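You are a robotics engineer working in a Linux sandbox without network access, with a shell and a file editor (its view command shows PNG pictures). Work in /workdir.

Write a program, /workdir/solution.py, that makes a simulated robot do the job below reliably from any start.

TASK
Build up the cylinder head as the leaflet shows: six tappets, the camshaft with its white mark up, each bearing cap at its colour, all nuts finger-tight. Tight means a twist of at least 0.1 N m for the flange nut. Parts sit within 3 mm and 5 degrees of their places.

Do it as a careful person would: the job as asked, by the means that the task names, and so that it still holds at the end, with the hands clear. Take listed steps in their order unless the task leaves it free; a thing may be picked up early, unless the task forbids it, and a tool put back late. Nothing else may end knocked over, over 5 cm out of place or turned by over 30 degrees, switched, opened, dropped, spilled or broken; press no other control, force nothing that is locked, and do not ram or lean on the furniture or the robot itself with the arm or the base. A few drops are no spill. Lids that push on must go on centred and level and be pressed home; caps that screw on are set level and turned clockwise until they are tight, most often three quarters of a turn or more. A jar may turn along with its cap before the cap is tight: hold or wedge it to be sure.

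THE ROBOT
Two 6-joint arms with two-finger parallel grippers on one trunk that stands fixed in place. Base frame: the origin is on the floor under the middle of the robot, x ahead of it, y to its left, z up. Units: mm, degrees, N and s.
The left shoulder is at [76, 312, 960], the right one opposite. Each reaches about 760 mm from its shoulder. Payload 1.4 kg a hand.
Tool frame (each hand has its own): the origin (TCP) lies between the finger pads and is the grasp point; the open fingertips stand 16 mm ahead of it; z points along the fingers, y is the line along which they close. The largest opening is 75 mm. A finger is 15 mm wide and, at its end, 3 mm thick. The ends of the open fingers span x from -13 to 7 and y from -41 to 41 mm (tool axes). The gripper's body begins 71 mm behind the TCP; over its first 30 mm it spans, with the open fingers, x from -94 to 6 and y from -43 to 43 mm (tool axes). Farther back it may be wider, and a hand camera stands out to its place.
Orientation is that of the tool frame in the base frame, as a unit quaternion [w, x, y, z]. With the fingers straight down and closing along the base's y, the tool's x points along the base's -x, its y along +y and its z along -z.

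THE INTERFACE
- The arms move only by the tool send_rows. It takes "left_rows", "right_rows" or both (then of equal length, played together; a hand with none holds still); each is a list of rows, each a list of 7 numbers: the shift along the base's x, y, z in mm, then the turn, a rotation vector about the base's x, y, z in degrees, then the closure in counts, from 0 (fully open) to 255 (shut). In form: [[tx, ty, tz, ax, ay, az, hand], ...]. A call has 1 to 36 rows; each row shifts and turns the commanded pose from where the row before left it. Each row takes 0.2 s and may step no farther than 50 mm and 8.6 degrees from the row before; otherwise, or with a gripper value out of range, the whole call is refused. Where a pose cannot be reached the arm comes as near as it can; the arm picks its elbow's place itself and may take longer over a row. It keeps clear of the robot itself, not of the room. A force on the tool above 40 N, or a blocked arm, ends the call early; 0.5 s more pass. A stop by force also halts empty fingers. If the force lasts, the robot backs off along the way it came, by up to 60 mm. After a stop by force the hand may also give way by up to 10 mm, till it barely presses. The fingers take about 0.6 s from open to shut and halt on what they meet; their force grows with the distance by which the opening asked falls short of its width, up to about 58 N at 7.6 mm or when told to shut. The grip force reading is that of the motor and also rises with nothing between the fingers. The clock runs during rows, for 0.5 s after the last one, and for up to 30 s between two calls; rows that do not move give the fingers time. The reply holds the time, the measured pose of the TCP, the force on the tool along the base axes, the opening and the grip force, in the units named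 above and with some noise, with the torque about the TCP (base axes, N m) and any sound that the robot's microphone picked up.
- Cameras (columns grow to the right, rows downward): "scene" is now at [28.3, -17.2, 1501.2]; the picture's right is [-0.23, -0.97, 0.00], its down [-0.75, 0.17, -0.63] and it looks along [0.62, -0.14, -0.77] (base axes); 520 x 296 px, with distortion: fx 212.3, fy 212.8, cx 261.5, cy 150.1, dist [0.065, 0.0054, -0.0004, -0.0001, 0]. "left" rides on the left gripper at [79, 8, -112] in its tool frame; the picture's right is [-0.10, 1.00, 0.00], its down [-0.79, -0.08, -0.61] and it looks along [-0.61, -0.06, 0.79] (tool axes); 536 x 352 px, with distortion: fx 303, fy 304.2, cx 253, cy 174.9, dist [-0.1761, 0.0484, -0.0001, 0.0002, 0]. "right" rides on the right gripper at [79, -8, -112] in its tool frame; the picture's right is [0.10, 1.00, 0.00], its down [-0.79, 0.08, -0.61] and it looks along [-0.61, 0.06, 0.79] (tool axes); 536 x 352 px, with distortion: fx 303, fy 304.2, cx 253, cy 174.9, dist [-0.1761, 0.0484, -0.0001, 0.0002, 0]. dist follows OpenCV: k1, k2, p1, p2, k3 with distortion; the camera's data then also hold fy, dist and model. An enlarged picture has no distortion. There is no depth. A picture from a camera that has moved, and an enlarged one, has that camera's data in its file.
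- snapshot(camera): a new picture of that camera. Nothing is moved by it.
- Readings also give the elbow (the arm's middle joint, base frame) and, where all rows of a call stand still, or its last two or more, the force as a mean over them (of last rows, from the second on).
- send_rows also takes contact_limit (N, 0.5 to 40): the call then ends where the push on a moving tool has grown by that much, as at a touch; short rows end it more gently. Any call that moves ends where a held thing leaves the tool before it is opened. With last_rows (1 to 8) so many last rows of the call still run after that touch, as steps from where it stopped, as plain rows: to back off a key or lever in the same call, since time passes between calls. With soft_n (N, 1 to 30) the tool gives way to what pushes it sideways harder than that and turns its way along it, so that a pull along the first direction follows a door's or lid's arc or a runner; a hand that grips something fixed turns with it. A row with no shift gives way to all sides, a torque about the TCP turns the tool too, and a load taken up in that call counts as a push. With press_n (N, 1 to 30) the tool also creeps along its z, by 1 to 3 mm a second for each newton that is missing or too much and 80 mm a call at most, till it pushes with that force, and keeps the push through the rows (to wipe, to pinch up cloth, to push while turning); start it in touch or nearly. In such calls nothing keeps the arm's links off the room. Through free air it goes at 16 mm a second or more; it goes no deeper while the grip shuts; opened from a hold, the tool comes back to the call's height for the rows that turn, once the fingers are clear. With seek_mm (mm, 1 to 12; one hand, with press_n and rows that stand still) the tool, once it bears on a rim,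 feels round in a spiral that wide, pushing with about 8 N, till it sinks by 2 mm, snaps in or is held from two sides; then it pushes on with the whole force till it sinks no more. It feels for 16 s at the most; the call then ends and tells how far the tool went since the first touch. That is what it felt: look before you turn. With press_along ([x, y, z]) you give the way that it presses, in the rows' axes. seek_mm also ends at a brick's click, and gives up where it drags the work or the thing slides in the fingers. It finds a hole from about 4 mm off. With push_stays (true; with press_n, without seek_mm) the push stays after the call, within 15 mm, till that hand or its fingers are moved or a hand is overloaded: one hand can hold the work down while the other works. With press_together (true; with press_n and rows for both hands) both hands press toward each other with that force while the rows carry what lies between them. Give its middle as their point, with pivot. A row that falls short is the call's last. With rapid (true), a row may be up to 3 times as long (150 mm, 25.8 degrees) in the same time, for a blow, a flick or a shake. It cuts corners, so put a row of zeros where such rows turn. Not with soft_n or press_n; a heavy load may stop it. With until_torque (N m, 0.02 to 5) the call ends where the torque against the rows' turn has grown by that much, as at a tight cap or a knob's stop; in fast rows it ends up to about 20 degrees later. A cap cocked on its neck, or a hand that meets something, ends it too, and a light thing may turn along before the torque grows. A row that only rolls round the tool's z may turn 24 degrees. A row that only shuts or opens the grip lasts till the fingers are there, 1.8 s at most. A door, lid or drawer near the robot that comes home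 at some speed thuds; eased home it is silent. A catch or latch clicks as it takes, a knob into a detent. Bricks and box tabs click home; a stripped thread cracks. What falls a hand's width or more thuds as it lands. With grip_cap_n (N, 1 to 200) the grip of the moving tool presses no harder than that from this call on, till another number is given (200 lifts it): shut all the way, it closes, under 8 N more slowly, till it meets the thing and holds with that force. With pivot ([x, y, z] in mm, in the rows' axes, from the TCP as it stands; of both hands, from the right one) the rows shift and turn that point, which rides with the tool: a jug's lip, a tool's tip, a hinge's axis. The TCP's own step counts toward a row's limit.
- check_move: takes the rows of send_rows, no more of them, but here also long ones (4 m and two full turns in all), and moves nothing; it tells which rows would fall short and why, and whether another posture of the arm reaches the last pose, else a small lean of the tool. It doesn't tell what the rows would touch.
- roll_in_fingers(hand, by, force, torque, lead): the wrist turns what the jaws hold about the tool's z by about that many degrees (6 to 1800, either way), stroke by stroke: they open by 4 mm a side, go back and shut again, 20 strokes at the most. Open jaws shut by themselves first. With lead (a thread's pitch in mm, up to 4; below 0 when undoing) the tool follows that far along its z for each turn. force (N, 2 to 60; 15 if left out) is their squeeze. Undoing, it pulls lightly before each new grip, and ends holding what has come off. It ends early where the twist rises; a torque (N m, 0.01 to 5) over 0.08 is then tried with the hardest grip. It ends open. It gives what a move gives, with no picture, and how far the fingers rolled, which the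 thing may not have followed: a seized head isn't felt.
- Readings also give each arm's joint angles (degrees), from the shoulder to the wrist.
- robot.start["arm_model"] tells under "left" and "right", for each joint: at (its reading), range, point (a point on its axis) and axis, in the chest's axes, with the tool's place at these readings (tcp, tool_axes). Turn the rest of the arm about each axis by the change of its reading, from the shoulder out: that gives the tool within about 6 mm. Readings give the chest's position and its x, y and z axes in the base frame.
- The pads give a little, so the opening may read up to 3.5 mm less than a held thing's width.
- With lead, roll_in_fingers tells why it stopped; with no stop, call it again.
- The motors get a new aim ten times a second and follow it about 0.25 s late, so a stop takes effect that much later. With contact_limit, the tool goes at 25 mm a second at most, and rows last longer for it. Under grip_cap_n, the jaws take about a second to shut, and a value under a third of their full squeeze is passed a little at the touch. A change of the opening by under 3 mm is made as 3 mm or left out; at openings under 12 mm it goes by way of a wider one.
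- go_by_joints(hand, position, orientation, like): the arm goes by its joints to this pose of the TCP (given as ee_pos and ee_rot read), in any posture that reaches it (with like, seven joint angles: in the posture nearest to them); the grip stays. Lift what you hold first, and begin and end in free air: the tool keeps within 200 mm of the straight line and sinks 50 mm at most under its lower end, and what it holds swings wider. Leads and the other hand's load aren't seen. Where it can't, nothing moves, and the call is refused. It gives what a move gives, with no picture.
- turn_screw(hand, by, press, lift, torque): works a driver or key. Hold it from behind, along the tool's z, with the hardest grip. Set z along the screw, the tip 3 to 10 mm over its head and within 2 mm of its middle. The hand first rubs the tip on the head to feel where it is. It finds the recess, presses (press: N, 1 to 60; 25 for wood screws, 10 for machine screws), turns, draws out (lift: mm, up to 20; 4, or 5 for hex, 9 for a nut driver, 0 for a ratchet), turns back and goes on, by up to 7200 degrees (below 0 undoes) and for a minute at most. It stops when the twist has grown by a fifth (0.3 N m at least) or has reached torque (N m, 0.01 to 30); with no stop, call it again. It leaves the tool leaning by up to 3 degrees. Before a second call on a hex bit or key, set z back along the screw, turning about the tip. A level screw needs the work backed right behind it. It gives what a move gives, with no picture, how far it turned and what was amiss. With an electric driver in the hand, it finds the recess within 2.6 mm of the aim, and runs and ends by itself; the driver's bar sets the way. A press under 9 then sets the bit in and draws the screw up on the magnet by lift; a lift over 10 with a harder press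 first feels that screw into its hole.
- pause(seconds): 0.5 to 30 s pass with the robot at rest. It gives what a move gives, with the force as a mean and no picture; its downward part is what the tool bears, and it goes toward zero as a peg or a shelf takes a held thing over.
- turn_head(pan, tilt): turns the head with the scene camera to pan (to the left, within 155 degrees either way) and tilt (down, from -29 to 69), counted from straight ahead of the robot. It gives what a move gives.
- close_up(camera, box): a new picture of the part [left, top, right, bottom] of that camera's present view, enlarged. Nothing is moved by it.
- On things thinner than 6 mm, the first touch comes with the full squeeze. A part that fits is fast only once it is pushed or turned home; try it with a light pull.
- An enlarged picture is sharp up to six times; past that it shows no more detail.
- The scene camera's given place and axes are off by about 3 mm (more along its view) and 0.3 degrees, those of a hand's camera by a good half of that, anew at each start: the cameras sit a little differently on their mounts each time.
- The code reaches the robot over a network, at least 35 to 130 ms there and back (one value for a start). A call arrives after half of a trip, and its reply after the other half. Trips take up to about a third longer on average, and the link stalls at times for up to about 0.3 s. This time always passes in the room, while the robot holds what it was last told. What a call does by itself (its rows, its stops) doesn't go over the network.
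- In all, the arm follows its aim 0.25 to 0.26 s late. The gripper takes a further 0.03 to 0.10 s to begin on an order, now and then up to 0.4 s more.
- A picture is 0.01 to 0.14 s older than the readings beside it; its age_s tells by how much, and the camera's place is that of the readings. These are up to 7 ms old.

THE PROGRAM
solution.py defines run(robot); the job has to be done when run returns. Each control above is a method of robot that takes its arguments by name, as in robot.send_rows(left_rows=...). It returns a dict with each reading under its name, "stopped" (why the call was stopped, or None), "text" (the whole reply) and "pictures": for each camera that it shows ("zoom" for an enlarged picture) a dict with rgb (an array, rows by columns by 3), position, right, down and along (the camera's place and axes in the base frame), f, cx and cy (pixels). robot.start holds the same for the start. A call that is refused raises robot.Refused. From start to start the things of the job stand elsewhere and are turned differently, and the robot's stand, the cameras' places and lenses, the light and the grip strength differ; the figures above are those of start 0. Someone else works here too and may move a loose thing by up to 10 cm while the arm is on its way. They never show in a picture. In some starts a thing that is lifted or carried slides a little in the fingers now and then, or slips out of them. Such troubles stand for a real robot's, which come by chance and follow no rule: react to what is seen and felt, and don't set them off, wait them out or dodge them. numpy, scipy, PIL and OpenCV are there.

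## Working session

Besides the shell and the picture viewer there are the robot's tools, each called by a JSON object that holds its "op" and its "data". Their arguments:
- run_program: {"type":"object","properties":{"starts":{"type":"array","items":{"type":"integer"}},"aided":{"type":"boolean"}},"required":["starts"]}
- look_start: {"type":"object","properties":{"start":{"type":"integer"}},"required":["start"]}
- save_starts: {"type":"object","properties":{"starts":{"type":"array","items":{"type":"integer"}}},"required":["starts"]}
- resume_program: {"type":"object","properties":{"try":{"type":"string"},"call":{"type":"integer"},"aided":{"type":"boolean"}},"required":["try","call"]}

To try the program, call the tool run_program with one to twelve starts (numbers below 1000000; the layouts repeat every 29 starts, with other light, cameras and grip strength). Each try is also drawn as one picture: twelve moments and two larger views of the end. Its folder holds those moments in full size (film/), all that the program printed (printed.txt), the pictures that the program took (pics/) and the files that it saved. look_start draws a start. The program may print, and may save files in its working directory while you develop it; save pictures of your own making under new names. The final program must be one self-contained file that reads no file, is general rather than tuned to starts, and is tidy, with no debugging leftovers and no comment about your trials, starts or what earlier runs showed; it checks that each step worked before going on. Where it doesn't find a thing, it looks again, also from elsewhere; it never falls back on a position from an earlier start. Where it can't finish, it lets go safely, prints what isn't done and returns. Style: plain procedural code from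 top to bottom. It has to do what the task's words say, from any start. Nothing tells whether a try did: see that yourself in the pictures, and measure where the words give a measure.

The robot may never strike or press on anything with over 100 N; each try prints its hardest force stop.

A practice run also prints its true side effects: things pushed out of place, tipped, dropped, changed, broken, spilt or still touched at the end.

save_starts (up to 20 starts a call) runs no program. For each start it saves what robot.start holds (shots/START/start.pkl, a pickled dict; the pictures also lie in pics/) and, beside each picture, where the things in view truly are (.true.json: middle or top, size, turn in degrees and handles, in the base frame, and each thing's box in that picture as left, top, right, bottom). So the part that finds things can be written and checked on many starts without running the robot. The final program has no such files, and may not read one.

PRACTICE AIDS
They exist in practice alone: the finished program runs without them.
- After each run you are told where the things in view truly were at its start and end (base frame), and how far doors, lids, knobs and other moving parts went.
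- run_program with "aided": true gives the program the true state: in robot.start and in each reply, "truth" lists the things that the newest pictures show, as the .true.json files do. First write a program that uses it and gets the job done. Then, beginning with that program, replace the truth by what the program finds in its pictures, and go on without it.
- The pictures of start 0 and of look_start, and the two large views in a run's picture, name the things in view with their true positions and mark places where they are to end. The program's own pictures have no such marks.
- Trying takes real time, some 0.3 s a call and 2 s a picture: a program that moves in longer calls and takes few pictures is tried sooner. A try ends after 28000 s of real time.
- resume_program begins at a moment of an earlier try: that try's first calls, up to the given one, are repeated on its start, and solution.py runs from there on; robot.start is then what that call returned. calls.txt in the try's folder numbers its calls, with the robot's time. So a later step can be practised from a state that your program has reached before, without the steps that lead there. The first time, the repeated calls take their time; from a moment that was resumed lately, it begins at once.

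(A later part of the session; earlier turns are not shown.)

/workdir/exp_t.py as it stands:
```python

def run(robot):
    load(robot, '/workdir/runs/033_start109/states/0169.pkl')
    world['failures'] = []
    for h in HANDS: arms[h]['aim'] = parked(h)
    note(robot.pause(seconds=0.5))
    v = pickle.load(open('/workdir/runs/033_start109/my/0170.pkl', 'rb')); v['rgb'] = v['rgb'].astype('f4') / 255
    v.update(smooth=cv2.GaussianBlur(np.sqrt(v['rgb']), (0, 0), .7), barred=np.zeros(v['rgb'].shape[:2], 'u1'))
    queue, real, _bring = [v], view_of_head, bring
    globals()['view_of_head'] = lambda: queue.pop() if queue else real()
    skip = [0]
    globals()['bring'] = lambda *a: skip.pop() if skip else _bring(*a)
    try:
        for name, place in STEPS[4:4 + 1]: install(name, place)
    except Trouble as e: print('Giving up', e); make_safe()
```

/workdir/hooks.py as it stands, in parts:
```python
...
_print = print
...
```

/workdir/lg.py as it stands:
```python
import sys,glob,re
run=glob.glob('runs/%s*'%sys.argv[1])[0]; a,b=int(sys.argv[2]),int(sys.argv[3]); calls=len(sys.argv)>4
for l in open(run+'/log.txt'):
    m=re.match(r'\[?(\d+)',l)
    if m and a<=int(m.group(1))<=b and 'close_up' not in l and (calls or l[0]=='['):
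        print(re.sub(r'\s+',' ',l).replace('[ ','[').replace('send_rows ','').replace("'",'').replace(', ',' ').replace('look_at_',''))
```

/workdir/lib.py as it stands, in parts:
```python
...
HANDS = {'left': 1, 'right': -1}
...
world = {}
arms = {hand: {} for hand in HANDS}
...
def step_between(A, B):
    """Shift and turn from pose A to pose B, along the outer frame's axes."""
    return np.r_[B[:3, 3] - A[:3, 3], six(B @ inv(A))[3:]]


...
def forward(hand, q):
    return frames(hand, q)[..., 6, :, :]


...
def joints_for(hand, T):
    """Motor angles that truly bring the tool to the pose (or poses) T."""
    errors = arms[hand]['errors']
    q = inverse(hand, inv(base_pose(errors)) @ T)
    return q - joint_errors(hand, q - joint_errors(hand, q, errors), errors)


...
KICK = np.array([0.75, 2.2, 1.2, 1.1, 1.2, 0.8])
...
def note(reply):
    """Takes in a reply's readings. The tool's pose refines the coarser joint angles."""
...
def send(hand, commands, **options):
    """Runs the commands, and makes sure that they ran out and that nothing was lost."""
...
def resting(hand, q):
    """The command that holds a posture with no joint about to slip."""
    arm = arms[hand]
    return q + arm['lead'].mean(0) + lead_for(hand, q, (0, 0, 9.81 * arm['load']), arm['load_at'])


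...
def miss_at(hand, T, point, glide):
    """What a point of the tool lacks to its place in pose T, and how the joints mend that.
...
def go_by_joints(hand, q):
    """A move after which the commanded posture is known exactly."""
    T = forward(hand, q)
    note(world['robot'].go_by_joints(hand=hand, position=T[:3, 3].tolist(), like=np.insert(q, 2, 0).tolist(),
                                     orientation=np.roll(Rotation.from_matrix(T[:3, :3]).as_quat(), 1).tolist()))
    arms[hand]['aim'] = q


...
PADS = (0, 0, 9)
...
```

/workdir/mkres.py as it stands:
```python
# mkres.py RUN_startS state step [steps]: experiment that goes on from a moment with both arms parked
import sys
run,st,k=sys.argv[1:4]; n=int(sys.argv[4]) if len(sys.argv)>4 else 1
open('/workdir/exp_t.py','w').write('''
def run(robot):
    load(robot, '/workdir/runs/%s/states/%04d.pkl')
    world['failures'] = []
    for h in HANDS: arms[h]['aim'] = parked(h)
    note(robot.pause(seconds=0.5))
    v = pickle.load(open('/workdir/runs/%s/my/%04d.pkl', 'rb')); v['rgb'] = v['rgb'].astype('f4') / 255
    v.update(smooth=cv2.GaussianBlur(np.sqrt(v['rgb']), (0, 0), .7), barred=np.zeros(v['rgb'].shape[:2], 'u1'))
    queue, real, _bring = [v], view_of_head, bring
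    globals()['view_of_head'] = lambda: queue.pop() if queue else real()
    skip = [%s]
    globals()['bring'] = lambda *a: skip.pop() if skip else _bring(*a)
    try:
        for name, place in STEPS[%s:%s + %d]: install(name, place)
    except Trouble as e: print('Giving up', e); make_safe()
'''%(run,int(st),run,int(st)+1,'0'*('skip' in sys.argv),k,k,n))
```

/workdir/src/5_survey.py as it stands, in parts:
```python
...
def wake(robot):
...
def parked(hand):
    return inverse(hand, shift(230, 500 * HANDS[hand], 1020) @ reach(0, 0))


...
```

```bash
cd /workdir && N=75 C=200 ./py lg.py 041_start164 956 1000 c
```

```text
[956] newly_at [-24.41 80.12 52.62 -0.24 -1.77 27.37] 
[956] stroke_for ===== left 20 30 -30 
957 {left_rows: 19} t 1931.3 ([495.2 19.3 930.3] [-6.8 4.0 -2.3] [-0.08 0.03 -0.05] 28.1 0.0 [34 54 0 37 75 106 62]) [] 
958 {left_rows: 1} t 1932.1 ([495.2 19.6 928.2] [-6.5 5.0 -1.8] [-0.07 -0.02 -0.05] 28.1 0.1 [34 54 0 37 75 106 62]) [] 
959 {left_rows: 1} t 1933.0 ([495.3 19.6 928.2] [-7.3 4.7 -2.6] [-0.04 -0.02 -0.03] 28.1 0.1 [34 54 0 37 75 106 62]) [] 
[960] sight left 18 0.56 [-1.5 -0.9 0.4 -0. 0.2 -0.3] chi 8.9 q [33. 54. 37. 75. 106. 62.] 
[961] sight left 0 0.39 [0. 0. 0. 0. 0. 0.] chi 0.0 q [33. 54. 37. 75. 106. 62.] 
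[961] nut_height 51.4 
962 {left_rows: 7} t 1935.6 ([496.4 25.2 896.5] [-0.7 0.2 0.0] [-0.01 0.1 -0.03] 28.1 0.1 [33 56 0 40 73 106 63]) [] 
[963] sight left 0 0.3 [0. 0. 0. 0. -0. -0.] chi 0.0 q [33. 56. 40. 73. 106. 63.] 
[963] nut_height 50.7 
964 {left_rows: 17} t 1939.7 ([496.0 25.8 898.0] [-1.0 0.2 -0.7] [-0.02 0.03 0.0] 28.1 0.0 [33 56 0 40 73 106 63]) [] 
[964] nudge [0. -0.56 0. -0.36 0.54 0. ] [0. -0.52 0.65 -0.26 0.51 0. ] 
965 {left_rows: 5} t 1941.3 ([497.9 24.8 900.0] [-1.5 1.3 -0.3] [-0.01 -0.03 -0.02] 28.1 0.0 [33 56 0 40 72 106 63]) [] 
[965] nudge [0. -0.38 0. -0.56 0. 0. ] [0. -0.28 0.14 -0.57 0. 0. ] 
[965] settle 0.71 [-27.14 78.87 67.07] 
966 {left_rows: 11 grip_cap_n: 40} t 1944.4 ([498.3 26.6 901.8] [6.2 -3.8 1.8] [-0.03 0.07 0.08] 15.2 37.5 [31 47 0 56 54 89 3]) [] 
967 {left_rows: 11} t 1947.4 ([497.3 23.9 902.9] [-6.1 5.4 -2.3] [0.0 -0.03 -0.05] 28.5 0.0 [33 56 0 39 73 106 62]) [] 
[967] settle 0.56 [-26.61 79.71 69.79] 
968 {left_rows: 12 grip_cap_n: 40} t 1951.0 ([498.9 26.7 905.1] [4.3 -3.2 1.7] [0.05 0.08 0.06] 12.1 32.5 [31 47 0 56 54 89 4]) [] 
969 {left_rows: 12} t 1954.5 ([497.7 23.4 900.8] [-5.2 3.4 -1.4] [-0.06 -0.01 -0.04] 28.1 0.0 [33 56 0 39 73 106 62]) [] 
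[969] settle 0.36 [-26.2 79.24 67.63] 
970 {left_rows: 12 grip_cap_n: 40} t 1957.9 ([499.7 26.3 902.9] [5.1 -3.9 2.3] [-0.05 0.06 0.04] 14.8 34.0 [31 47 0 57 54 89 3]) [] 
971 {left_rows: 12} t 1961.0 ([498.0 22.6 900.1] [-0.8 1.2 0.1] [-0.07 0.0 -0.06] 27.7 0.0 [33 57 0 38 74 106 63]) [] 
[971] settle 0.52 [-25.89 78.46 66.95] 
972 {left_rows: 12 grip_cap_n: 40} t 1964.4 ([499.1 26.7 901.9] [4.4 -3.6 2.1] [-0.03 0.07 0.04] 15.6 36.5 [31 47 0 56 54 89 4]) [] 
973 {left_rows: 12} t 1967.6 ([497.0 24.6 901.0] [-4.9 4.2 -1.8] [-0.07 -0.04 -0.08] 28.5 0.0 [33 56 0 39 74 106 63]) [] 
[973] settle 0.47 [-26.85 80.36 67.9 ] 
974 {left_rows: 12 grip_cap_n: 40} t 1971.1 ([498.1 27.3 904.2] [5.9 -3.8 3.0] [0.02 0.04 0.09] 12.1 32.8 [31 47 0 56 54 89 4]) [] 
975 {left_rows: 12} t 1974.3 ([497.7 23.4 899.9] [-1.9 1.9 -0.1] [-0.08 0.0 -0.05] 28.1 0.0 [33 57 0 38 74 106 63]) [] 
[975] settle 0.43 [-26.15 79.2 66.83] 
976 {left_rows: 12 grip_cap_n: 40} t 1977.7 ([498.6 26.9 900.2] [6.4 -4.1 1.2] [0.03 0.06 0.07] 15.2 38.1 [31 47 0 57 54 89 3]) [] 
977 {left_rows: 12} t 1980.8 ([496.4 23.4 899.7] [-6.4 4.3 -1.3] [-0.08 -0.01 -0.04] 28.1 0.1 [33 57 0 38 74 106 63]) [] 
[978] sight left 0 0.31 [0. 0. 0. -0. 0. -0.] chi 0.0 q [33. 57. 38. 74. 106. 63.] 
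[978] nut_height 49.0 
[978] settle 0.38 [-27.49 79.19 66.64] 
979 {left_rows: 12 grip_cap_n: 40} t 1984.4 ([498.5 27.3 903.7] [4.0 -2.7 3.2] [0.12 0.07 0.06] 12.1 32.6 [31 47 0 57 54 89 3]) [] 
980 {left_rows: 12} t 1987.6 ([496.1 23.9 899.4] [-6.7 5.2 -1.8] [-0.05 -0.01 -0.05] 28.1 0.1 [33 57 0 38 74 107 63]) [] 
[980] settle 0.53 [-27.78 79.78 66.36] 
981 {left_rows: 12 grip_cap_n: 40} t 1991.2 ([499.1 26.5 901.8] [3.4 -3.0 1.2] [0.09 0.03 0.06] 15.6 35.0 [31 46 0 58 53 89 3]) [] 
982 {left_rows: 12} t 1994.5 ([497.4 23.1 897.4] [-2.6 2.8 -0.8] [-0.02 0.04 -0.05] 28.5 0.1 [33 58 0 37 75 106 63]) [] 
[982] settle 0.97 [-26.53 78.98 64.36] 
983 {left_rows: 12 grip_cap_n: 40} t 1998.1 ([499.1 26.8 899.0] [5.7 -4.6 1.2] [-0.06 0.05 0.05] 14.8 36.8 [31 47 0 57 53 89 3]) [] 
984 {left_rows: 12} t 2001.2 ([496.9 22.8 897.4] [-6.7 5.2 -0.7] [-0.03 0.03 -0.03] 27.7 0.1 [34 58 0 36 76 107 63]) [] 
[984] settle 0.87 [-26.97 78.67 64.43] 
985 {left_rows: 12 grip_cap_n: 40} t 2004.6 ([498.8 26.9 899.2] [3.6 -3.8 -1.6] [0.09 0.06 0.08] 15.6 36.7 [31 47 0 58 53 89 3]) [] 
986 {left_rows: 12} t 2007.8 ([498.0 22.7 897.6] [-6.6 4.8 -1.1] [-0.05 -0.02 -0.04] 27.7 0.0 [33 59 0 35 76 106 63]) [] 
[986] settle 0.72 [-25.93 78.57 64.63] 
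987 {left_rows: 12 grip_cap_n: 40} t 2011.1 ([499.3 26.6 899.3] [6.9 -3.2 1.3] [0.0 0.07 0.08] 15.6 35.6 [31 47 0 58 53 89 3]) [] 
988 {left_rows: 12} t 2014.3 ([497.2 23.2 897.4] [-5.5 5.4 -2.0] [-0.06 -0.01 -0.08] 27.7 0.0 [33 58 0 36 75 107 63]) [] 
[988] settle 0.72 [-26.64 79.08 64.43] 
989 {left_rows: 12 grip_cap_n: 40} t 2017.6 ([499.0 26.8 900.4] [6.4 -3.8 1.9] [0.0 0.1 0.06] 14.8 36.3 [31 47 0 58 53 89 3]) [] 
990 {left_rows: 12} t 2020.6 ([497.6 22.1 895.1] [-6.7 5.1 -1.5] [-0.06 -0.01 -0.08] 27.7 0.1 [33 59 0 35 76 106 63]) [] 
[991] sight left 0 0.37 [0. 0. 0. 0. -0. 0.] chi 0.0 q [33. 59. 35. 76. 106. 63.] 
[991] nut_height 48.1 
992 {left_rows: 17} t 2024.8 ([498.1 25.4 895.9] [1.7 -1.2 1.4] [0.02 0.06 0.02] 27.7 0.0 [33 58 0 37 75 106 62]) [] 
[992] nudge [0. -0.48 0. 0. 0. -0.83] [0. -1.1 1.93 -1.17 0.09 -0.79] 
993 {left_rows: 17} t 2028.8 ([496.6 26.1 893.2] [-0.2 0.9 -0.4] [-0.01 0.04 -0.05] 27.7 0.5 [33 57 0 39 74 106 63]) [] 
[993] nudge [0. -0.38 0. 0. 0. 0.69] [-0.01 -0.79 2.08 -1.04 0. 0.71] 
[993] settle 2.48 [-28.47 79.9 60.29] 
994 {left_rows: 11 grip_cap_n: 40} t 2032.2 ([496.9 28.2 896.5] [2.2 -1.8 0.3] [0.04 0.08 0.08] 15.6 35.7 [31 47 0 58 53 89 3]) [] 
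995 {left_rows: 12} t 2035.3 ([497.3 22.9 896.1] [-5.6 4.5 -1.6] [-0.02 0.0 -0.05] 27.7 0.1 [33 58 0 36 75 106 63]) [] 
996 {left_rows: 17} t 2039.4 ([498.2 25.4 896.6] [-5.5 3.4 -0.7] [-0.05 -0.05 0.0] 27.7 0.1 [33 57 0 39 74 106 63]) [] 
[996] nudge [0. -0.34 0. 0. 0. 0.13] [-0.01 -1.13 2.05 -1.25 0. 0.3 ] 
997 {left_rows: 17} t 2043.4 ([498.5 25.0 886.0] [2.3 -1.7 -0.2] [-0.06 -0.04 -0.01] 27.7 0.2 [33 57 0 41 72 106 63]) [] 
[997] nudge [0. 0. 0. -0.47 0. -0.8 ] [0. 0.13 2.15 -2.14 0. -0.63] 
[997] settle 5.21 [-26.37 79.12 53.03] 
998 {left_rows: 11 grip_cap_n: 40} t 2046.4 ([492.9 29.6 889.2] [5.6 -4.2 0.0] [-0.02 0.01 0.57] 21.4 38.6 [31 48 0 58 54 89 6]) [] 
999 {left_rows: 12} t 2049.3 ([496.3 23.7 894.3] [-7.2 6.2 -1.7] [-0.04 0.0 -0.05] 28.5 0.1 [33 58 0 37 75 106 63]) [] 
1000 {left_rows: 17} t 2053.3 ([496.3 26.7 893.3] [-5.7 3.0 -0.7] [0.0 -0.03 -0.01] 28.5 0.1 [33 57 0 39 74 106 64]) [] 
[1000] nudge [0. -0.51 0. 0. 0. 1.21] [-0.02 -0.93 1.99 -0.9 0. 1.11] 
```

```bash
cd /workdir && cat mk.sh && sed -n '/^def wake/,/^def /p' src/5_survey.py src/3_see.py src/5b_parts.py | head -40 && cat > exp_k.py <<'E'
def run(robot):
    wake(robot)
    h='left'; arm=arms[h]
    for hand in HANDS: go_by_joints(hand, parked(hand))
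    def dither(q,tag):
        cs=[q+KICK*s*np.cos(np.radians(90*k+np.array((0,0,90,0,0,90)))) for k,s in enumerate(np.r_[np.linspace(1.8,0.6,20),0,0])]
        send(h,[(c,30) for c in cs]); _print(tag,arm['read']-q, (forward(h,arm['read'])-forward(h,q))[:3,3])
    for q3 in (60,44,36,30):
        A=np.array([33,58-q3/2,q3,93-q3/2,106,62.]); B=A+(-2,-9,20,-20,-17,-58)
        go_by_joints(h,A); _print('== q3',q3,arm['read']-A)
        dither(A,'fresh'); dither(A,'again')
        for k in range(2):
            for _ in range(6):
                send(h,[(q,30) for q in np.linspace(A,B,10)]); send(h,[(q,30) for q in np.linspace(B,A,10)])
            dither(A,'after swings')
        go_by_joints(h,A); dither(A,'resynced')
E
./mk.sh exp_k.py
```

```text
#!/bin/bash
# mk.sh [experiment.py]: builds lib.py (dev import) and solution.py
cd /workdir; cat src/[0-9]*.py > lib.py
if [ -n "$1" ]; then cat lib.py hooks.py $1 > solution.py; else cp lib.py solution.py; fi
python3 -c "import solution"
def wake(robot):
    world.update(robot=robot, base=np.eye(4), lenses=dict(robot.start['pictures']), parts=[], fixtures={}, failures=[])
    for hand, arm in arms.items():
        arm.update(part=None, load=0.0, load_at=np.zeros(3), asked=OPEN, lead=np.array([-LEAD, LEAD]), kick=np.array([KICK, KICK]),
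                   mount=inv(read_pose(robot.start, hand)) @ camera_in_base(robot.start['pictures'][hand]))
        arm['errors'], arm['doubt'] = first_errors(hand)
    note(robot.start)
    for arm in arms.values():
        arm['aim'] = arm['q']


def parked(hand):
```

{"op": "run_program", "data": {"starts": [164]}}

```text
start 164: the program ran to its end; ended at 368 s after 126 calls; force stops 0; side effects: none; picture: runs/042_start164/film.png
truly, at the start (base frame, mm): bucket tappet middle [667.0, 122.0, 752.0], turned 91.0 degrees; bucket tappet middle [398.0, 323.0, 752.0], turned -7.0 degrees; bucket tappet middle [500.0, 282.0, 752.0], turned 87.0 degrees; bucket tappet middle [549.0, 246.0, 752.0], turned 39.0 degrees; bucket tappet middle [594.0, 192.0, 752.0], turned 155.0 degrees; bucket tappet middle [676.0, 277.0, 752.0], turned 92.0 degrees; camshaft middle [322.0, -293.0, 775.0], turned -88.0 degrees; red-marked bearing cap middle [476.0, -372.0, 749.0], turned 179.0 degrees; yellow-marked bearing cap middle [633.0, -425.0, 749.0], turned 157.0 degrees; blue-marked bearing cap middle [664.0, -228.0, 749.0], turned -179.0 degrees; flange nut middle [299.0, 0.0, 745.0], turned -2.0 degrees; flange nut middle [459.0, 227.0, 745.0], turned 162.0 degrees; flange nut middle [310.0, 186.0, 745.0], turned 78.0 degrees; flange nut middle [508.0, 187.0, 745.0], turned -110.0 degrees; flange nut middle [412.0, 110.0, 745.0], turned -117.0 degrees; flange nut middle [375.0, 217.0, 745.0], turned 102.0 degrees
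truly, at the end (base frame, mm): bucket tappet middle [667.0, 122.0, 752.0], turned 91.0 degrees; bucket tappet middle [398.0, 323.0, 752.0], turned -7.0 degrees; bucket tappet middle [500.0, 282.0, 752.0], turned 87.0 degrees; bucket tappet middle [549.0, 246.0, 752.0], turned 39.0 degrees; bucket tappet middle [594.0, 192.0, 752.0], turned 155.0 degrees; bucket tappet middle [676.0, 277.0, 752.0], turned 92.0 degrees; camshaft middle [322.0, -293.0, 775.0], turned -88.0 degrees; red-marked bearing cap middle [476.0, -372.0, 749.0], turned 179.0 degrees; yellow-marked bearing cap middle [633.0, -425.0, 749.0], turned 157.0 degrees; blue-marked bearing cap middle [664.0, -228.0, 749.0], turned -179.0 degrees; flange nut middle [299.0, 0.0, 745.0], turned -2.0 degrees; flange nut middle [459.0, 227.0, 745.0], turned 162.0 degrees; flange nut middle [310.0, 186.0, 745.0], turned 78.0 degrees; flange nut middle [508.0, 187.0, 745.0], turned -110.0 degrees; flange nut middle [412.0, 110.0, 745.0], turned -117.0 degrees; flange nut middle [375.0, 217.0, 745.0], turned 102.0 degrees
== q3 60 [ 0.47 -0.97  0.81  0.9  -1.7  -3.09]
fresh [-0.05  0.21  0.09 -0.11 -0.09 -0.1 ] [ 0.43 -0.1  -2.09]
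again [ 0.07  0.13 -0.1   0.18  0.1   0.02] [-0.37 -0.16 -0.78]
after swings [0.18 0.17 0.13 0.44 0.01 0.1 ] [-2.34 -0.34 -2.89]
after swings [ 0.18  0.3  -0.3   0.5   0.1   0.2 ] [-1.24 -0.79 -1.5 ]
resynced [ 0.02  0.29  0.01  0.21 -0.01 -0.01] [-0.49  0.11 -2.79]
== q3 44 [ 0.07 -1.57  1.64 -2.28 -0.02 -0.01]
fresh [-0.02  0.54  0.38  0.21 -0.01  0.02] [-0.62  0.53 -7.14]
again [-0.13  0.19  0.4   0.21 -0.09 -0.  ] [-0.73  1.52 -4.3 ]
after swings [-0.03  0.02  0.21  0.1   0.1   0.  ] [-0.37  0.94 -1.59]
after swings [ 0.02  0.37 -0.52  0.5   0.    0.01] [-0.32 -0.02 -1.03]
resynced [ 0.05  0.09 -0.1   0.01  0.09  0.01] [ 0.19 -0.31 -0.21]
== q3 36 [ 0.07 -1.32  0.9  -1.4   0.11 -0.01]
fresh [-0.01  0.19 -1.02  0.39  0.12 -0.01] [0.77 0.01 3.46]
again [ 0.02  0.61 -0.79  0.3  -0.01  0.01] [ 1.   -0.88 -1.31]
after swings [-0.07  0.38 -0.5   0.61 -0.12 -0.02] [-0.56  0.67 -1.59]
after swings [-0.02  0.69 -0.81  0.8   0.01  0.01] [-0.31  0.4  -2.82]
resynced [-0.04  0.19 -0.59  0.12 -0.09 -0.11] [ 0.81 -0.36  1.4 ]
== q3 30 [-0.04 -1.22  0.46 -1.34 -0.08 -0.09]
fresh [ 0.03  0.18  0.58 -0.32  0.    0.02] [ 0.35 -0.55 -4.27]
again [ 0.07 -0.78  0.   -0.32 -0.04  0.12] [-0.47 -0.62  7.34]
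after swings [ 0.08 -0.23 -0.82  0.19  0.01  0.11] [-0.2  -0.77  6.28]
after swings [ 0.17  0.63 -1.49  0.49  0.1   0.3 ] [ 0.79 -2.09  2.05]
resynced [ 0.07  0.49  0.3   0.01 -0.09 -0.1 ] [-0.27 -0.81 -5.98]
```

```bash
cd /workdir && ls runs/041_start164 | head -20; grep -n -E '^ *(95[0-7]|99[0-2])\b' runs/041_start164/calls.txt | cut -c1-600; grep -n STEP runs/041_start164/say.txt | tail -6
```

```text
calls.txt
film
film.png
log.txt
my
pics
printed.txt
say.txt
solution.py
states
950:950 1916.9 s close_up
951:951 1919.0 s send_rows
952:952 1920.6 s send_rows
953:953 1924.8 s send_rows
954:954 1925.5 s send_rows
955:955 1926.3 s go_by_joints
956:956 1926.4 s close_up
957:957 1931.3 s send_rows
990:990 2020.6 s send_rows
991:991 2020.7 s close_up
992:992 2024.8 s send_rows
461:[554] STEP nut (24, 0) 854.0
555:[657] STEP nut (-24, 0) 1165.2
646:[759] STEP nut (24, 80) 1471.2
756:[912] STEP nut (-24, 80) 1850.8
1104:[1341] STEP nut (24, -80) 3101.6
1188:[1442] STEP nut (-24, -80) 3385.6
```

```bash
cd /workdir && python3 mkres.py 041_start164 912 13 1 skip && cat >> exp_t.py <<'E'
_set = settle
cnt=[0]
def settle(h, T, *a, **k):
    arm=arms[h]; cnt[0]+=1
    _print(cnt[0],'aim-read',arm['aim']-arm['read'],'want-read',joints_for(h,T)-arm['read'],'miss',miss_at(h,T,PADS,False)[0][:3],'lead',arm['lead'].mean(0)[1:4])
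    if cnt[0]%4==1:
        q=resting(h,joints_for(h,T))
        cs=[q+KICK*s*np.cos(np.radians(90*k+np.array((0,0,90,0,0,90))))*(1,0,1,1,1,1) for k,s in enumerate(np.r_[np.linspace(1.5,0.6,16),0,0])]
        send(h,[(c,arm['asked']) for c in cs]); _print('   dither read-aim',arm['read']-q)
    if cnt[0]>21: raise SystemError
_run=run
def run(robot):
    try: _run(robot)
    except SystemError: pass
E
sed -n '/^STEPS/,/^HIDING/p' src/9_job.py | head -3; grep -n "STEPS\[" exp_t.py; ./mk.sh exp_t.py
```

```text
STEPS = ([('tappet', (0, y)) for y in BORES] + [('camshaft', (0, 0))] + [(colour + ' cap', (0, y)) for colour, y in BEARINGS.items()]
         + [('nut', (x, BEARINGS[colour])) for colour in ('yellow', 'red', 'blue') for x in (STUD_X, -STUD_X)])
HIDING_PLACES = [(105, 70), (105, -70)] + [(x, y) for y in (220, -220, 0, 420, -420) for x in (-170, 0, 170) if y or x < 0]
14:        for name, place in STEPS[13:13 + 1]: install(name, place)
```

{"op": "resume_program", "data": {"try": "041_start164", "call": 955}}

```text
start 164: the program ran to its end; ended at 2100 s after 60 calls; force stops 0; side effects: none; picture: runs/043_start164/film.png
truly, at the start (base frame, mm): bucket tappet middle [667.0, 122.0, 752.0], turned 91.0 degrees; bucket tappet middle [398.0, 323.0, 752.0], turned -7.0 degrees; bucket tappet middle [500.0, 282.0, 752.0], turned 87.0 degrees; bucket tappet middle [549.0, 246.0, 752.0], turned 39.0 degrees; bucket tappet middle [594.0, 192.0, 752.0], turned 155.0 degrees; bucket tappet middle [676.0, 277.0, 752.0], turned 92.0 degrees; camshaft middle [322.0, -293.0, 775.0], turned -88.0 degrees; red-marked bearing cap middle [476.0, -372.0, 749.0], turned 179.0 degrees; yellow-marked bearing cap middle [633.0, -425.0, 749.0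], turned 157.0 degrees; blue-marked bearing cap middle [664.0, -228.0, 749.0], turned -179.0 degrees; flange nut middle [299.0, 0.0, 745.0], turned -2.0 degrees; flange nut middle [459.0, 227.0, 745.0], turned 162.0 degrees; flange nut middle [310.0, 186.0, 745.0], turned 78.0 degrees; flange nut middle [508.0, 187.0, 745.0], turned -110.0 degrees; flange nut middle [412.0, 110.0, 745.0], turned -117.0 degrees; flange nut middle [375.0, 217.0, 745.0], turned 102.0 degrees
truly, at the end (base frame, mm): bucket tappet middle [525.0, -70.0, 828.0], turned 42.0 degrees; bucket tappet middle [525.0, -30.0, 828.0], turned -40.0 degrees; bucket tappet middle [525.0, 10.0, 828.0], turned 27.0 degrees; bucket tappet middle [525.0, 50.0, 828.0], turned 85.0 degrees; bucket tappet middle [525.0, -150.0, 828.0], turned -177.0 degrees; camshaft middle [525.0, -37.0, 855.0], turned -90.0 degrees; red-marked bearing cap middle [525.0, 30.0, 864.0], turned -90.0 degrees; yellow-marked bearing cap middle [525.0, -50.0, 864.0], turned 90.0 degrees; blue-marked bearing cap middle [525.0, -130.0, 864.0], turned 90.0 degrees; flange nut middle [549.0, -50.0, 879.0], turned -81.0 degrees; flange nut middle [501.0, 30.0, 882.0], turned -3.0 degrees; flange nut middle [501.0, -50.0, 879.0], turned 38.0 degrees; flange nut middle [549.0, 30.0, 879.0], turned -118.0 degrees; flange nut middle [412.0, 110.0, 745.0], turned -117.0 degrees; flange nut middle [375.0, 217.0, 745.0], turned 102.0 degrees; leaflet middle [818.0, 16.0, 873.0], turned -87.0 degrees
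32  0.26  0.05 -0.06] miss [-0.25 -0.43  0.85] lead [ 0.14 -0.33  0.11]
8 aim-read [ 0.48  1.26 -0.54  0.42  0.95  1.07] want-read [-0.03 -0.3   0.67 -0.51  0.06 -0.24] miss [-0.23 -0.4  -0.33] lead [ 0.14 -0.28  0.07]
9 aim-read [ 0.47  0.72  0.48 -0.06  0.88  1.2 ] want-read [-0.07 -0.84  1.54 -0.85 -0.08 -0.15] miss [-1.12  0.1   0.24] lead [ 0.05 -0.16 -0.03]
   dither read-aim [ 0.    0.84 -1.57  0.97 -0.21  0.12]
10 aim-read [ 0.34  1.41 -0.83  0.82  0.73  1.04] want-read [-0.25  0.35 -0.59  0.46 -0.26 -0.35] miss [-0.06  0.67 -0.43] lead [ 0.1  -0.21  0.03]
11 aim-read [ 0.39  1.04 -0.08  0.05  0.81  1.  ] want-read [-0.15  0.07 -0.14 -0.19 -0.16 -0.34] miss [ 0.91 -0.65  0.12] lead [ 0.07 -0.13 -0.05]
12 aim-read [ 0.42  1.41 -0.72  0.68  0.84  1.1 ] want-read [-0.13  0.09 -0.17  0.22 -0.13 -0.25] miss [-0.55  0.11 -0.07] lead [ 0.11 -0.17 -0.01]
13 aim-read [ 0.5   1.06  0.05 -0.02  1.02  1.02] want-read [-0.06 -0.15  0.32 -0.39  0.03 -0.35] miss [ 0.32 -0.5  -0.03] lead [ 0.08 -0.09 -0.08]
   dither read-aim [-0.1   0.17 -0.82  0.58 -0.23 -0.07]
14 aim-read [0.46 0.75 0.63 0.21 0.9  1.25] want-read [-0.12 -0.61  1.1  -0.19 -0.15 -0.14] miss [-2.32  1.09  0.12] lead [ 0.02  0.04 -0.1 ]
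15 aim-read [ 0.47  1.09 -0.2   0.17  1.02  1.27] want-read [-0.15  0.72 -1.57  0.53 -0.05 -0.15] miss [ 2.37 -1.34  1.1 ] lead [ 0.02  0.02 -0.12]
16 aim-read [ 0.36  1.05 -0.15  0.27  0.66  1.05] want-read [-0.24 -0.31  0.54 -0.36 -0.45 -0.35] miss [-0.28 -0.03  0.21] lead [ 0.02  0.02 -0.11]
17 aim-read [ 0.49  1.31 -0.77  0.59  0.77  1.06] want-read [-0.12  0.01 -0.17 -0.04 -0.26 -0.36] miss [ 0.16 -0.89  0.64] lead [ 0.06 -0.07 -0.07]
   dither read-aim [-0.17 -0.13 -0.23  0.3  -0.23 -0.08]
18 aim-read [ 0.52  1.85 -1.78  1.21  0.78  1.31] want-read [-0.14  0.21 -0.38  0.13 -0.24 -0.16] miss [ 0.23 -0.68 -0.07] lead [ 0.17 -0.2   0.06]
19 aim-read [ 0.56  0.85  0.34 -0.05  0.85  1.37] want-read [-0.13 -1.21  2.35 -1.55 -0.15 -0.13] miss [-0.59  0.09 -0.19] lead [ 0.09 -0.07 -0.04]
20 aim-read [0.59 1.01 0.02 0.04 0.97 1.18] want-read [-0.12 -0.69  1.38 -1.07 -0.05 -0.34] miss [ 0.17 -0.06 -0.17] lead [ 0.07 -0.02 -0.09]
21 aim-read [0.54 1.02 0.05 0.02 1.03 1.17] want-read [-0.17 -0.69  1.38 -0.99 -0.04 -0.35] miss [ 0.12  0.51 -0.23] lead [ 0.05  0.02 -0.14]
   dither read-aim [-0.18  0.69 -0.61  0.47 -0.34 -0.09]
22 aim-read [ 0.72  0.93  0.41 -0.07  1.19  1.42] want-read [ 0.05 -0.65  1.45 -0.88  0.08 -0.06] miss [-1.24 -0.55 -0.87] lead [ 0.02  0.06 -0.18]
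```

```bash
cd /workdir && python3 mkres.py 041_start164 912 13 1 skip && cat >> exp_t.py <<'E'
_set = settle
cnt=[0]
_n2=nudge
def nudge(h,c):
    arm=arms[h]; q=arm['q']; _n2(h,c); _print('    nudge',c[1:4],'went',(arm['q']-q)[1:4],'aim-read',(arm['aim']-arm['read'])[1:4])
def settle(h, T, *a, **k):
    arm=arms[h]; cnt[0]+=1
    _print(cnt[0],'aim-read',(arm['aim']-arm['read'])[1:4],'q3 %.1f'%arm['read'][2],'miss',miss_at(h,T,PADS,False)[0][:3],'lead',arm['lead'].mean(0)[1:4])
    _set(h,T,*a,**k)
    if cnt[0]>23: raise SystemError
_run=run
def run(robot):
    try: _run(robot)
    except SystemError: pass
E
./mk.sh exp_t.py
```

```text
(no output)
```

{"op": "resume_program", "data": {"try": "041_start164", "call": 955}}

```text
start 164: the program ran to its end; ended at 2099 s after 60 calls; force stops 0; side effects: none; picture: runs/044_start164/film.png
truly, at the start (base frame, mm): bucket tappet middle [667.0, 122.0, 752.0], turned 91.0 degrees; bucket tappet middle [398.0, 323.0, 752.0], turned -7.0 degrees; bucket tappet middle [500.0, 282.0, 752.0], turned 87.0 degrees; bucket tappet middle [549.0, 246.0, 752.0], turned 39.0 degrees; bucket tappet middle [594.0, 192.0, 752.0], turned 155.0 degrees; bucket tappet middle [676.0, 277.0, 752.0], turned 92.0 degrees; camshaft middle [322.0, -293.0, 775.0], turned -88.0 degrees; red-marked bearing cap middle [476.0, -372.0, 749.0], turned 179.0 degrees; yellow-marked bearing cap middle [633.0, -425.0, 749.0], turned 157.0 degrees; blue-marked bearing cap middle [664.0, -228.0, 749.0], turned -179.0 degrees; flange nut middle [299.0, 0.0, 745.0], turned -2.0 degrees; flange nut middle [459.0, 227.0, 745.0], turned 162.0 degrees; flange nut middle [310.0, 186.0, 745.0], turned 78.0 degrees; flange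 nut middle [508.0, 187.0, 745.0], turned -110.0 degrees; flange nut middle [412.0, 110.0, 745.0], turned -117.0 degrees; flange nut middle [375.0, 217.0, 745.0], turned 102.0 degrees
truly, at the end (base frame, mm): bucket tappet middle [525.0, -110.0, 828.0], turned 81.0 degrees; bucket tappet middle [525.0, -70.0, 828.0], turned 42.0 degrees; bucket tappet middle [525.0, -30.0, 828.0], turned -40.0 degrees; bucket tappet middle [525.0, 10.0, 828.0], turned 27.0 degrees; bucket tappet middle [525.0, 50.0, 828.0], turned 85.0 degrees; bucket tappet middle [525.0, -150.0, 828.0], turned -177.0 degrees; camshaft middle [525.0, -37.0, 855.0], turned -90.0 degrees; red-marked bearing cap middle [525.0, 30.0, 864.0], turned -90.0 degrees; yellow-marked bearing cap middle [525.0, -50.0, 864.0], turned 90.0 degrees; blue-marked bearing cap middle [525.0, -130.0, 864.0], turned 90.0 degrees; flange nut middle [549.0, -50.0, 879.0], turned -81.0 degrees; flange nut middle [501.0, 30.0, 882.0], turned -120.0 degrees; flange nut middle [501.0, -50.0, 879.0], turned 38.0 degrees; flange nut middle [549.0, 30.0, 879.0], turned -118.0 degrees; flange nut middle [412.0, 110.0, 745.0], turned -117.0 degrees; flange nut middle [375.0, 217.0, 745.0], turned 102.0 degrees
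1 aim-read [ 1.2   0.4  -1.01] q3 37.9 miss [ 3.76  0.92 -0.74] lead [ 0.15 -0.46  0.31]
    nudge [ 0.    0.   -0.29] went [ 0.03 -0.39  0.39] aim-read [ 0.12 -0.07 -0.08]
    nudge [ 0.3   0.   -0.55] went [ 0.34  0.79 -0.18] aim-read [-0.22 -0.94  0.17]
2 aim-read [ 2.1  -2.24  1.53] q3 39.8 miss [-0.68 -2.61 -1.94] lead [ 0.24 -0.47  0.1 ]
    nudge [0. 0. 0.] went [0.25 0.01 0.07] aim-read [-0.01 -0.47  0.03]
3 aim-read [ 1.22 -0.56  1.19] q3 38.0 miss [-3.43  0.29 -0.5 ] lead [ 0.03 -0.38  0.08]
4 aim-read [ 1.53 -1.11  0.96] q3 40.9 miss [ 1.7  -2.37  0.39] lead [ 0.06 -0.4   0.06]
5 aim-read [ 1.49 -1.02  1.31] q3 38.9 miss [-0.88  1.32  0.36] lead [ 0.08 -0.4   0.11]
6 aim-read [ 1.96 -2.06  1.33] q3 40.9 miss [ 2.81 -1.74  1.27] lead [ 0.17 -0.47  0.14]
7 aim-read [ 1.32 -0.73  0.64] q3 36.9 miss [-0.79 -1.09  0.62] lead [ 0.13 -0.41  0.06]
8 aim-read [ 1.36 -0.9   0.62] q3 37.1 miss [-0.13 -0.39  0.61] lead [ 0.11 -0.39  0.  ]
9 aim-read [ 1.81 -1.62  1.14] q3 37.7 miss [-0.87 -0.58 -0.74] lead [ 0.16 -0.47  0.04]
10 aim-read [ 1.89 -1.85  1.28] q3 38.3 miss [-0.16 -0.11  0.34] lead [ 0.21 -0.47  0.08]
11 aim-read [ 1.66 -1.39  1.13] q3 37.9 miss [-0.09  0.01  0.89] lead [ 0.21 -0.47  0.09]
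12 aim-read [ 1.59 -1.08  0.94] q3 37.5 miss [-0.51  0.   -0.59] lead [ 0.2  -0.46  0.07]
13 aim-read [ 1.65 -1.33  0.89] q3 38.3 miss [ 0.23 -1.3   0.46] lead [ 0.2  -0.47  0.05]
14 aim-read [ 1.56 -1.2   0.92] q3 37.4 miss [-0.59 -0.09  0.23] lead [ 0.19 -0.47  0.04]
15 aim-read [ 1.7  -1.37  1.03] q3 37.9 miss [-0.22  0.01 -0.61] lead [ 0.2  -0.47  0.05]
16 aim-read [ 1.89 -1.82  1.28] q3 38.7 miss [-0.01 -0.61  0.42] lead [ 0.24 -0.47  0.09]
17 aim-read [ 1.52 -1.13  0.98] q3 38.0 miss [-0.16 -0.45  0.87] lead [ 0.21 -0.47  0.08]
18 aim-read [ 1.63 -1.19  0.95] q3 38.0 miss [-0.36 -0.89 -0.96] lead [ 0.2  -0.47  0.06]
19 aim-read [ 1.15 -0.26  0.46] q3 37.6 miss [-1.07 -0.96 -0.42] lead [ 0.13 -0.34 -0.02]
20 aim-read [ 1.83 -1.67  1.25] q3 40.0 miss [ 0.85 -0.83  0.27] lead [ 0.18 -0.46  0.04]
21 aim-read [ 1.69 -1.32  1.03] q3 39.0 miss [-0.19 -0.53 -0.63] lead [ 0.19 -0.47  0.05]
22 aim-read [ 1.18 -0.28  0.53] q3 38.2 miss [-0.63  0.12 -0.23] lead [ 0.13 -0.34 -0.02]
23 aim-read [ 2.18 -2.28  1.69] q3 40.9 miss [ 0.68 -1.2   0.38] lead [ 0.23 -0.47  0.1 ]
24 aim-read [ 1.34 -0.66  0.58] q3 38.5 miss [ 0.32 -1.47  0.66] lead [ 0.18 -0.4   0.02]
```

```bash
cd /workdir && head -c 1500 runs/044_start164/printed.txt
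```

```text
1 aim-read [ 1.2   0.4  -1.01] q3 37.9 miss [ 3.76  0.92 -0.74] lead [ 0.15 -0.46  0.31]
    nudge [ 0.    0.   -0.29] went [ 0.03 -0.39  0.39] aim-read [ 0.12 -0.07 -0.08]
    nudge [ 0.3   0.   -0.55] went [ 0.34  0.79 -0.18] aim-read [-0.22 -0.94  0.17]
2 aim-read [ 2.1  -2.24  1.53] q3 39.8 miss [-0.68 -2.61 -1.94] lead [ 0.24 -0.47  0.1 ]
    nudge [0. 0. 0.] went [0.25 0.01 0.07] aim-read [-0.01 -0.47  0.03]
3 aim-read [ 1.22 -0.56  1.19] q3 38.0 miss [-3.43  0.29 -0.5 ] lead [ 0.03 -0.38  0.08]
4 aim-read [ 1.53 -1.11  0.96] q3 40.9 miss [ 1.7  -2.37  0.39] lead [ 0.06 -0.4   0.06]
5 aim-read [ 1.49 -1.02  1.31] q3 38.9 miss [-0.88  1.32  0.36] lead [ 0.08 -0.4   0.11]
6 aim-read [ 1.96 -2.06  1.33] q3 40.9 miss [ 2.81 -1.74  1.27] lead [ 0.17 -0.47  0.14]
7 aim-read [ 1.32 -0.73  0.64] q3 36.9 miss [-0.79 -1.09  0.62] lead [ 0.13 -0.41  0.06]
8 aim-read [ 1.36 -0.9   0.62] q3 37.1 miss [-0.13 -0.39  0.61] lead [ 0.11 -0.39  0.  ]
9 aim-read [ 1.81 -1.62  1.14] q3 37.7 miss [-0.87 -0.58 -0.74] lead [ 0.16 -0.47  0.04]
10 aim-read [ 1.89 -1.85  1.28] q3 38.3 miss [-0.16 -0.11  0.34] lead [ 0.21 -0.47  0.08]
11 aim-read [ 1.66 -1.39  1.13] q3 37.9 miss [-0.09  0.01  0.89] lead [ 0.21 -0.47  0.09]
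12 aim-read [ 1.59 -1.08  0.94] q3 37.5 miss [-0.51  0.   -0.59] lead [ 0.2  -0.46  0.07]
13 aim-read [ 1.65 -1.33  0.89] q3 38.3 miss [ 0.23 -1.3   0.46] lead [ 0.2  -0.47  0.05]
14 aim-read [ 1.56 -1.2   0.92] q3 37.4 miss [-0.59 -0.09  0.23] lead [ 0.19 -0.47  0.04]
15 aim-re
```

```bash
cd /workdir && cat > exp_k.py <<'E'
def run(robot):
    wake(robot)
    h='left'; arm=arms[h]; R=world['robot']
    for hand in HANDS: go_by_joints(hand, parked(hand))
    def dither(q,tag):
        cs=[q+KICK*s*np.cos(np.radians(90*k+np.array((0,0,90,0,0,90)))) for k,s in enumerate(np.r_[np.linspace(1.8,0.6,20),0,0])]
        send(h,[(c,30) for c in cs]); _print(tag,arm['read']-q, (forward(h,arm['read'])-forward(h,q))[:3,3])
    q3=36
    A=np.array([33,58-q3/2,q3,93-q3/2,106,62.]); B=A+(-2,-9,20,-20,-17,-58)
    go_by_joints(h,A); dither(A,'fresh')
    for _ in range(6): note(R.send_rows(left_rows=[[-0.04,0,0,0,0,0.04,153]]*36))
    _print('tiny rows',step_between(forward(h,A),forward(h,arm['read'])))
    go_by_joints(h,A); dither(A,'resynced')
    for k in range(5):
        for _ in range(6):
            send(h,[(A,0)]+[(q,0) for q in np.linspace(A,B,10)],grip_cap_n=40); send(h,[(B,28)]+[(q,28) for q in np.linspace(B,A,10)])
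        dither(A,'after swings')
    for k in range(3): go_by_joints(h,A); dither(A,'resynced')
E
./mk.sh exp_k.py
```

```text
(no output)
```

{"op": "run_program", "data": {"starts": [164]}}

```text
start 164: the program ran to its end; ended at 304 s after 83 calls; force stops 0; side effects: none; picture: runs/045_start164/film.png
truly, at the start (base frame, mm): bucket tappet middle [667.0, 122.0, 752.0], turned 91.0 degrees; bucket tappet middle [398.0, 323.0, 752.0], turned -7.0 degrees; bucket tappet middle [500.0, 282.0, 752.0], turned 87.0 degrees; bucket tappet middle [549.0, 246.0, 752.0], turned 39.0 degrees; bucket tappet middle [594.0, 192.0, 752.0], turned 155.0 degrees; bucket tappet middle [676.0, 277.0, 752.0], turned 92.0 degrees; camshaft middle [322.0, -293.0, 775.0], turned -88.0 degrees; red-marked bearing cap middle [476.0, -372.0, 749.0], turned 179.0 degrees; yellow-marked bearing cap middle [633.0, -425.0, 749.0], turned 157.0 degrees; blue-marked bearing cap middle [664.0, -228.0, 749.0], turned -179.0 degrees; flange nut middle [299.0, 0.0, 745.0], turned -2.0 degrees; flange nut middle [459.0, 227.0, 745.0], turned 162.0 degrees; flange nut middle [310.0, 186.0, 745.0], turned 78.0 degrees; flange nut middle [508.0, 187.0, 745.0], turned -110.0 degrees; flange nut middle [412.0, 110.0, 745.0], turned -117.0 degrees; flange nut middle [375.0, 217.0, 745.0], turned 102.0 degrees
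truly, at the end (base frame, mm): bucket tappet middle [667.0, 122.0, 752.0], turned 91.0 degrees; bucket tappet middle [398.0, 323.0, 752.0], turned -7.0 degrees; bucket tappet middle [500.0, 282.0, 752.0], turned 87.0 degrees; bucket tappet middle [549.0, 246.0, 752.0], turned 39.0 degrees; bucket tappet middle [594.0, 192.0, 752.0], turned 155.0 degrees; bucket tappet middle [676.0, 277.0, 752.0], turned 92.0 degrees; camshaft middle [322.0, -293.0, 775.0], turned -88.0 degrees; red-marked bearing cap middle [476.0, -372.0, 749.0], turned 179.0 degrees; yellow-marked bearing cap middle [633.0, -425.0, 749.0], turned 157.0 degrees; blue-marked bearing cap middle [664.0, -228.0, 749.0], turned -179.0 degrees; flange nut middle [299.0, 0.0, 745.0], turned -2.0 degrees; flange nut middle [459.0, 227.0, 745.0], turned 162.0 degrees; flange nut middle [310.0, 186.0, 745.0], turned 78.0 degrees; flange nut middle [508.0, 187.0, 745.0], turned -110.0 degrees; flange nut middle [412.0, 110.0, 745.0], turned -117.0 degrees; flange nut middle [375.0, 217.0, 745.0], turned 102.0 degrees
fresh [-0.01  0.24 -0.8   0.08  0.   -0.08] [ 1.34 -0.67  2.3 ]
tiny rows [-0.23  1.84  7.18 -0.83 -0.28  8.27]
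resynced [-0.07  0.7   0.4   0.2  -0.01 -0.1 ] [-0.09  0.82 -8.61]
after swings [-0.    0.96 -0.44  0.47 -0.09  0.1 ] [ 0.36 -0.58 -6.55]
after swings [-0.02  0.1   0.22  0.13 -0.01 -0.1 ] [-0.57  0.65 -2.4 ]
after swings [-0.08  0.6  -0.49  0.31  0.    0.08] [ 1.01  0.19 -2.9 ]
after swings [ 0.04  0.78 -0.89  0.73 -0.02 -0.  ] [-0.15 -0.4  -2.92]
after swings [-0.09  1.01 -1.78  1.12 -0.11 -0.  ] [ 0.73  0.09 -0.69]
resynced [-0.04  0.59  0.    0.41 -0.01 -0.01] [-0.4   0.64 -5.81]
resynced [-0.    0.38 -0.02  0.39 -0.11 -0.11] [-0.92  0.29 -3.92]
resynced [ 0.04  0.03  0.31 -0.02 -0.   -0.11] [-0.6   0.02 -1.96]
```

```bash
cd /workdir && cat > exp_k.py <<'E'
def run(robot):
    wake(robot)
    h='left'; arm=arms[h]; R=world['robot']
    for hand in HANDS: go_by_joints(hand, parked(hand))
    def dither(q):
        cs=[q+KICK*s*np.cos(np.radians(90*k+np.array((0,0,90,0,0,90)))) for k,s in enumerate(np.r_[np.linspace(1.8,0.6,20),0,0])]
        send(h,[(c,30) for c in cs]); return forward(h,arm['read'])
    A=np.array([0,15,85,80,90,0.])
    for row in ([0,0.04,0,0,0,0],[0,0.06,0,0,0,0],[0.04,0,0,0,0,0.004],[0,0.24,0,0,0,0.014],[0.26,0,0,0,0,0.016],[0,1.04,0,0,0,0.104]):
        go_by_joints(h,A); T=dither(A)
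        big=row[1]>1
        for _ in range(6): note(R.send_rows(left_rows=[row+[153]]*36 if not big else [row+[153],[0,-1,0,0,0,-0.1,153]]*18))
        _print(row,'expected',np.array(row if not big else [0,0.02,0,0,0,0.002])*216,'got',step_between(T,dither(A)))
E
./mk.sh exp_k.py
```

```text
(no output)
```

{"op": "run_program", "data": {"starts": [164]}}

```text
start 164: the program crashed; ended at 287 s after 47 calls; force stops 0; side effects: none; picture: runs/046_start164/film.png
truly, at the start (base frame, mm): bucket tappet middle [667.0, 122.0, 752.0], turned 91.0 degrees; bucket tappet middle [398.0, 323.0, 752.0], turned -7.0 degrees; bucket tappet middle [500.0, 282.0, 752.0], turned 87.0 degrees; bucket tappet middle [549.0, 246.0, 752.0], turned 39.0 degrees; bucket tappet middle [594.0, 192.0, 752.0], turned 155.0 degrees; bucket tappet middle [676.0, 277.0, 752.0], turned 92.0 degrees; camshaft middle [322.0, -293.0, 775.0], turned -88.0 degrees; red-marked bearing cap middle [476.0, -372.0, 749.0], turned 179.0 degrees; yellow-marked bearing cap middle [633.0, -425.0, 749.0], turned 157.0 degrees; blue-marked bearing cap middle [664.0, -228.0, 749.0], turned -179.0 degrees; flange nut middle [299.0, 0.0, 745.0], turned -2.0 degrees; flange nut middle [459.0, 227.0, 745.0], turned 162.0 degrees; flange nut middle [310.0, 186.0, 745.0], turned 78.0 degrees; flange nut middle [508.0, 187.0, 745.0], turned -110.0 degrees; flange nut middle [412.0, 110.0, 745.0], turned -117.0 degrees; flange nut middle [375.0, 217.0, 745.0], turned 102.0 degrees
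truly, at the end (base frame, mm): bucket tappet middle [667.0, 122.0, 752.0], turned 91.0 degrees; bucket tappet middle [398.0, 323.0, 752.0], turned -7.0 degrees; bucket tappet middle [500.0, 282.0, 752.0], turned 87.0 degrees; bucket tappet middle [549.0, 246.0, 752.0], turned 39.0 degrees; bucket tappet middle [594.0, 192.0, 752.0], turned 155.0 degrees; bucket tappet middle [676.0, 277.0, 752.0], turned 92.0 degrees; camshaft middle [322.0, -293.0, 775.0], turned -88.0 degrees; red-marked bearing cap middle [476.0, -372.0, 749.0], turned 179.0 degrees; yellow-marked bearing cap middle [633.0, -425.0, 749.0], turned 157.0 degrees; blue-marked bearing cap middle [664.0, -228.0, 749.0], turned -179.0 degrees; flange nut middle [299.0, 0.0, 745.0], turned -2.0 degrees; flange nut middle [459.0, 227.0, 745.0], turned 162.0 degrees; flange nut middle [310.0, 186.0, 745.0], turned 78.0 degrees; flange nut middle [508.0, 187.0, 745.0], turned -110.0 degrees; flange nut middle [412.0, 110.0, 745.0], turned -117.0 degrees; flange nut middle [375.0, 217.0, 745.0], turned 102.0 degrees
[0, 0.04, 0, 0, 0, 0] expected [0.   8.64 0.   0.   0.   0.  ] got [ 0.28 -0.32  1.13 -0.02 -0.26 -0.03]
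[0, 0.06, 0, 0, 0, 0] expected [ 0.   12.96  0.    0.    0.    0.  ] got [-0.71 21.26 -0.51 -0.1   0.03  0.02]
[0.04, 0, 0, 0, 0, 0.004] expected [8.64 0.   0.   0.   0.   0.86] got [ 0.94 -0.87  1.79  0.06 -0.47 -0.05]
[0, 0.24, 0, 0, 0, 0.014] expected [ 0.   51.84  0.    0.    0.    3.02] got [-0.6  43.44  0.57 -0.03 -0.13  2.18]
Traceback (most recent call last):
  File "solution.py", line 2083, in run
    _print(row,'expected',np.array(row if not big else [0,0.02,0,0,0,0.002])*216,'got',step_between(T,dither(A)))
                                                                                                      ~~~~~~^^^
  File "solution.py", line 2077, in dither
    send(h,[(c,30) for c in cs]); return forward(h,arm['read'])
    ~~~~^^^^^^^^^^^^^^^^^^^^^^^^
  File "solution.py", line 2048, in send
    try: _send(h, commands, **k)
         ~~~~~^^^^^^^^^^^^^^^^^^
  File "solution.py", line 276, in send
    raise Trouble('the %s arm did not get there: %s' % (hand, stop))
<run_path>.Trouble: the left arm did not get there: out of reach
```

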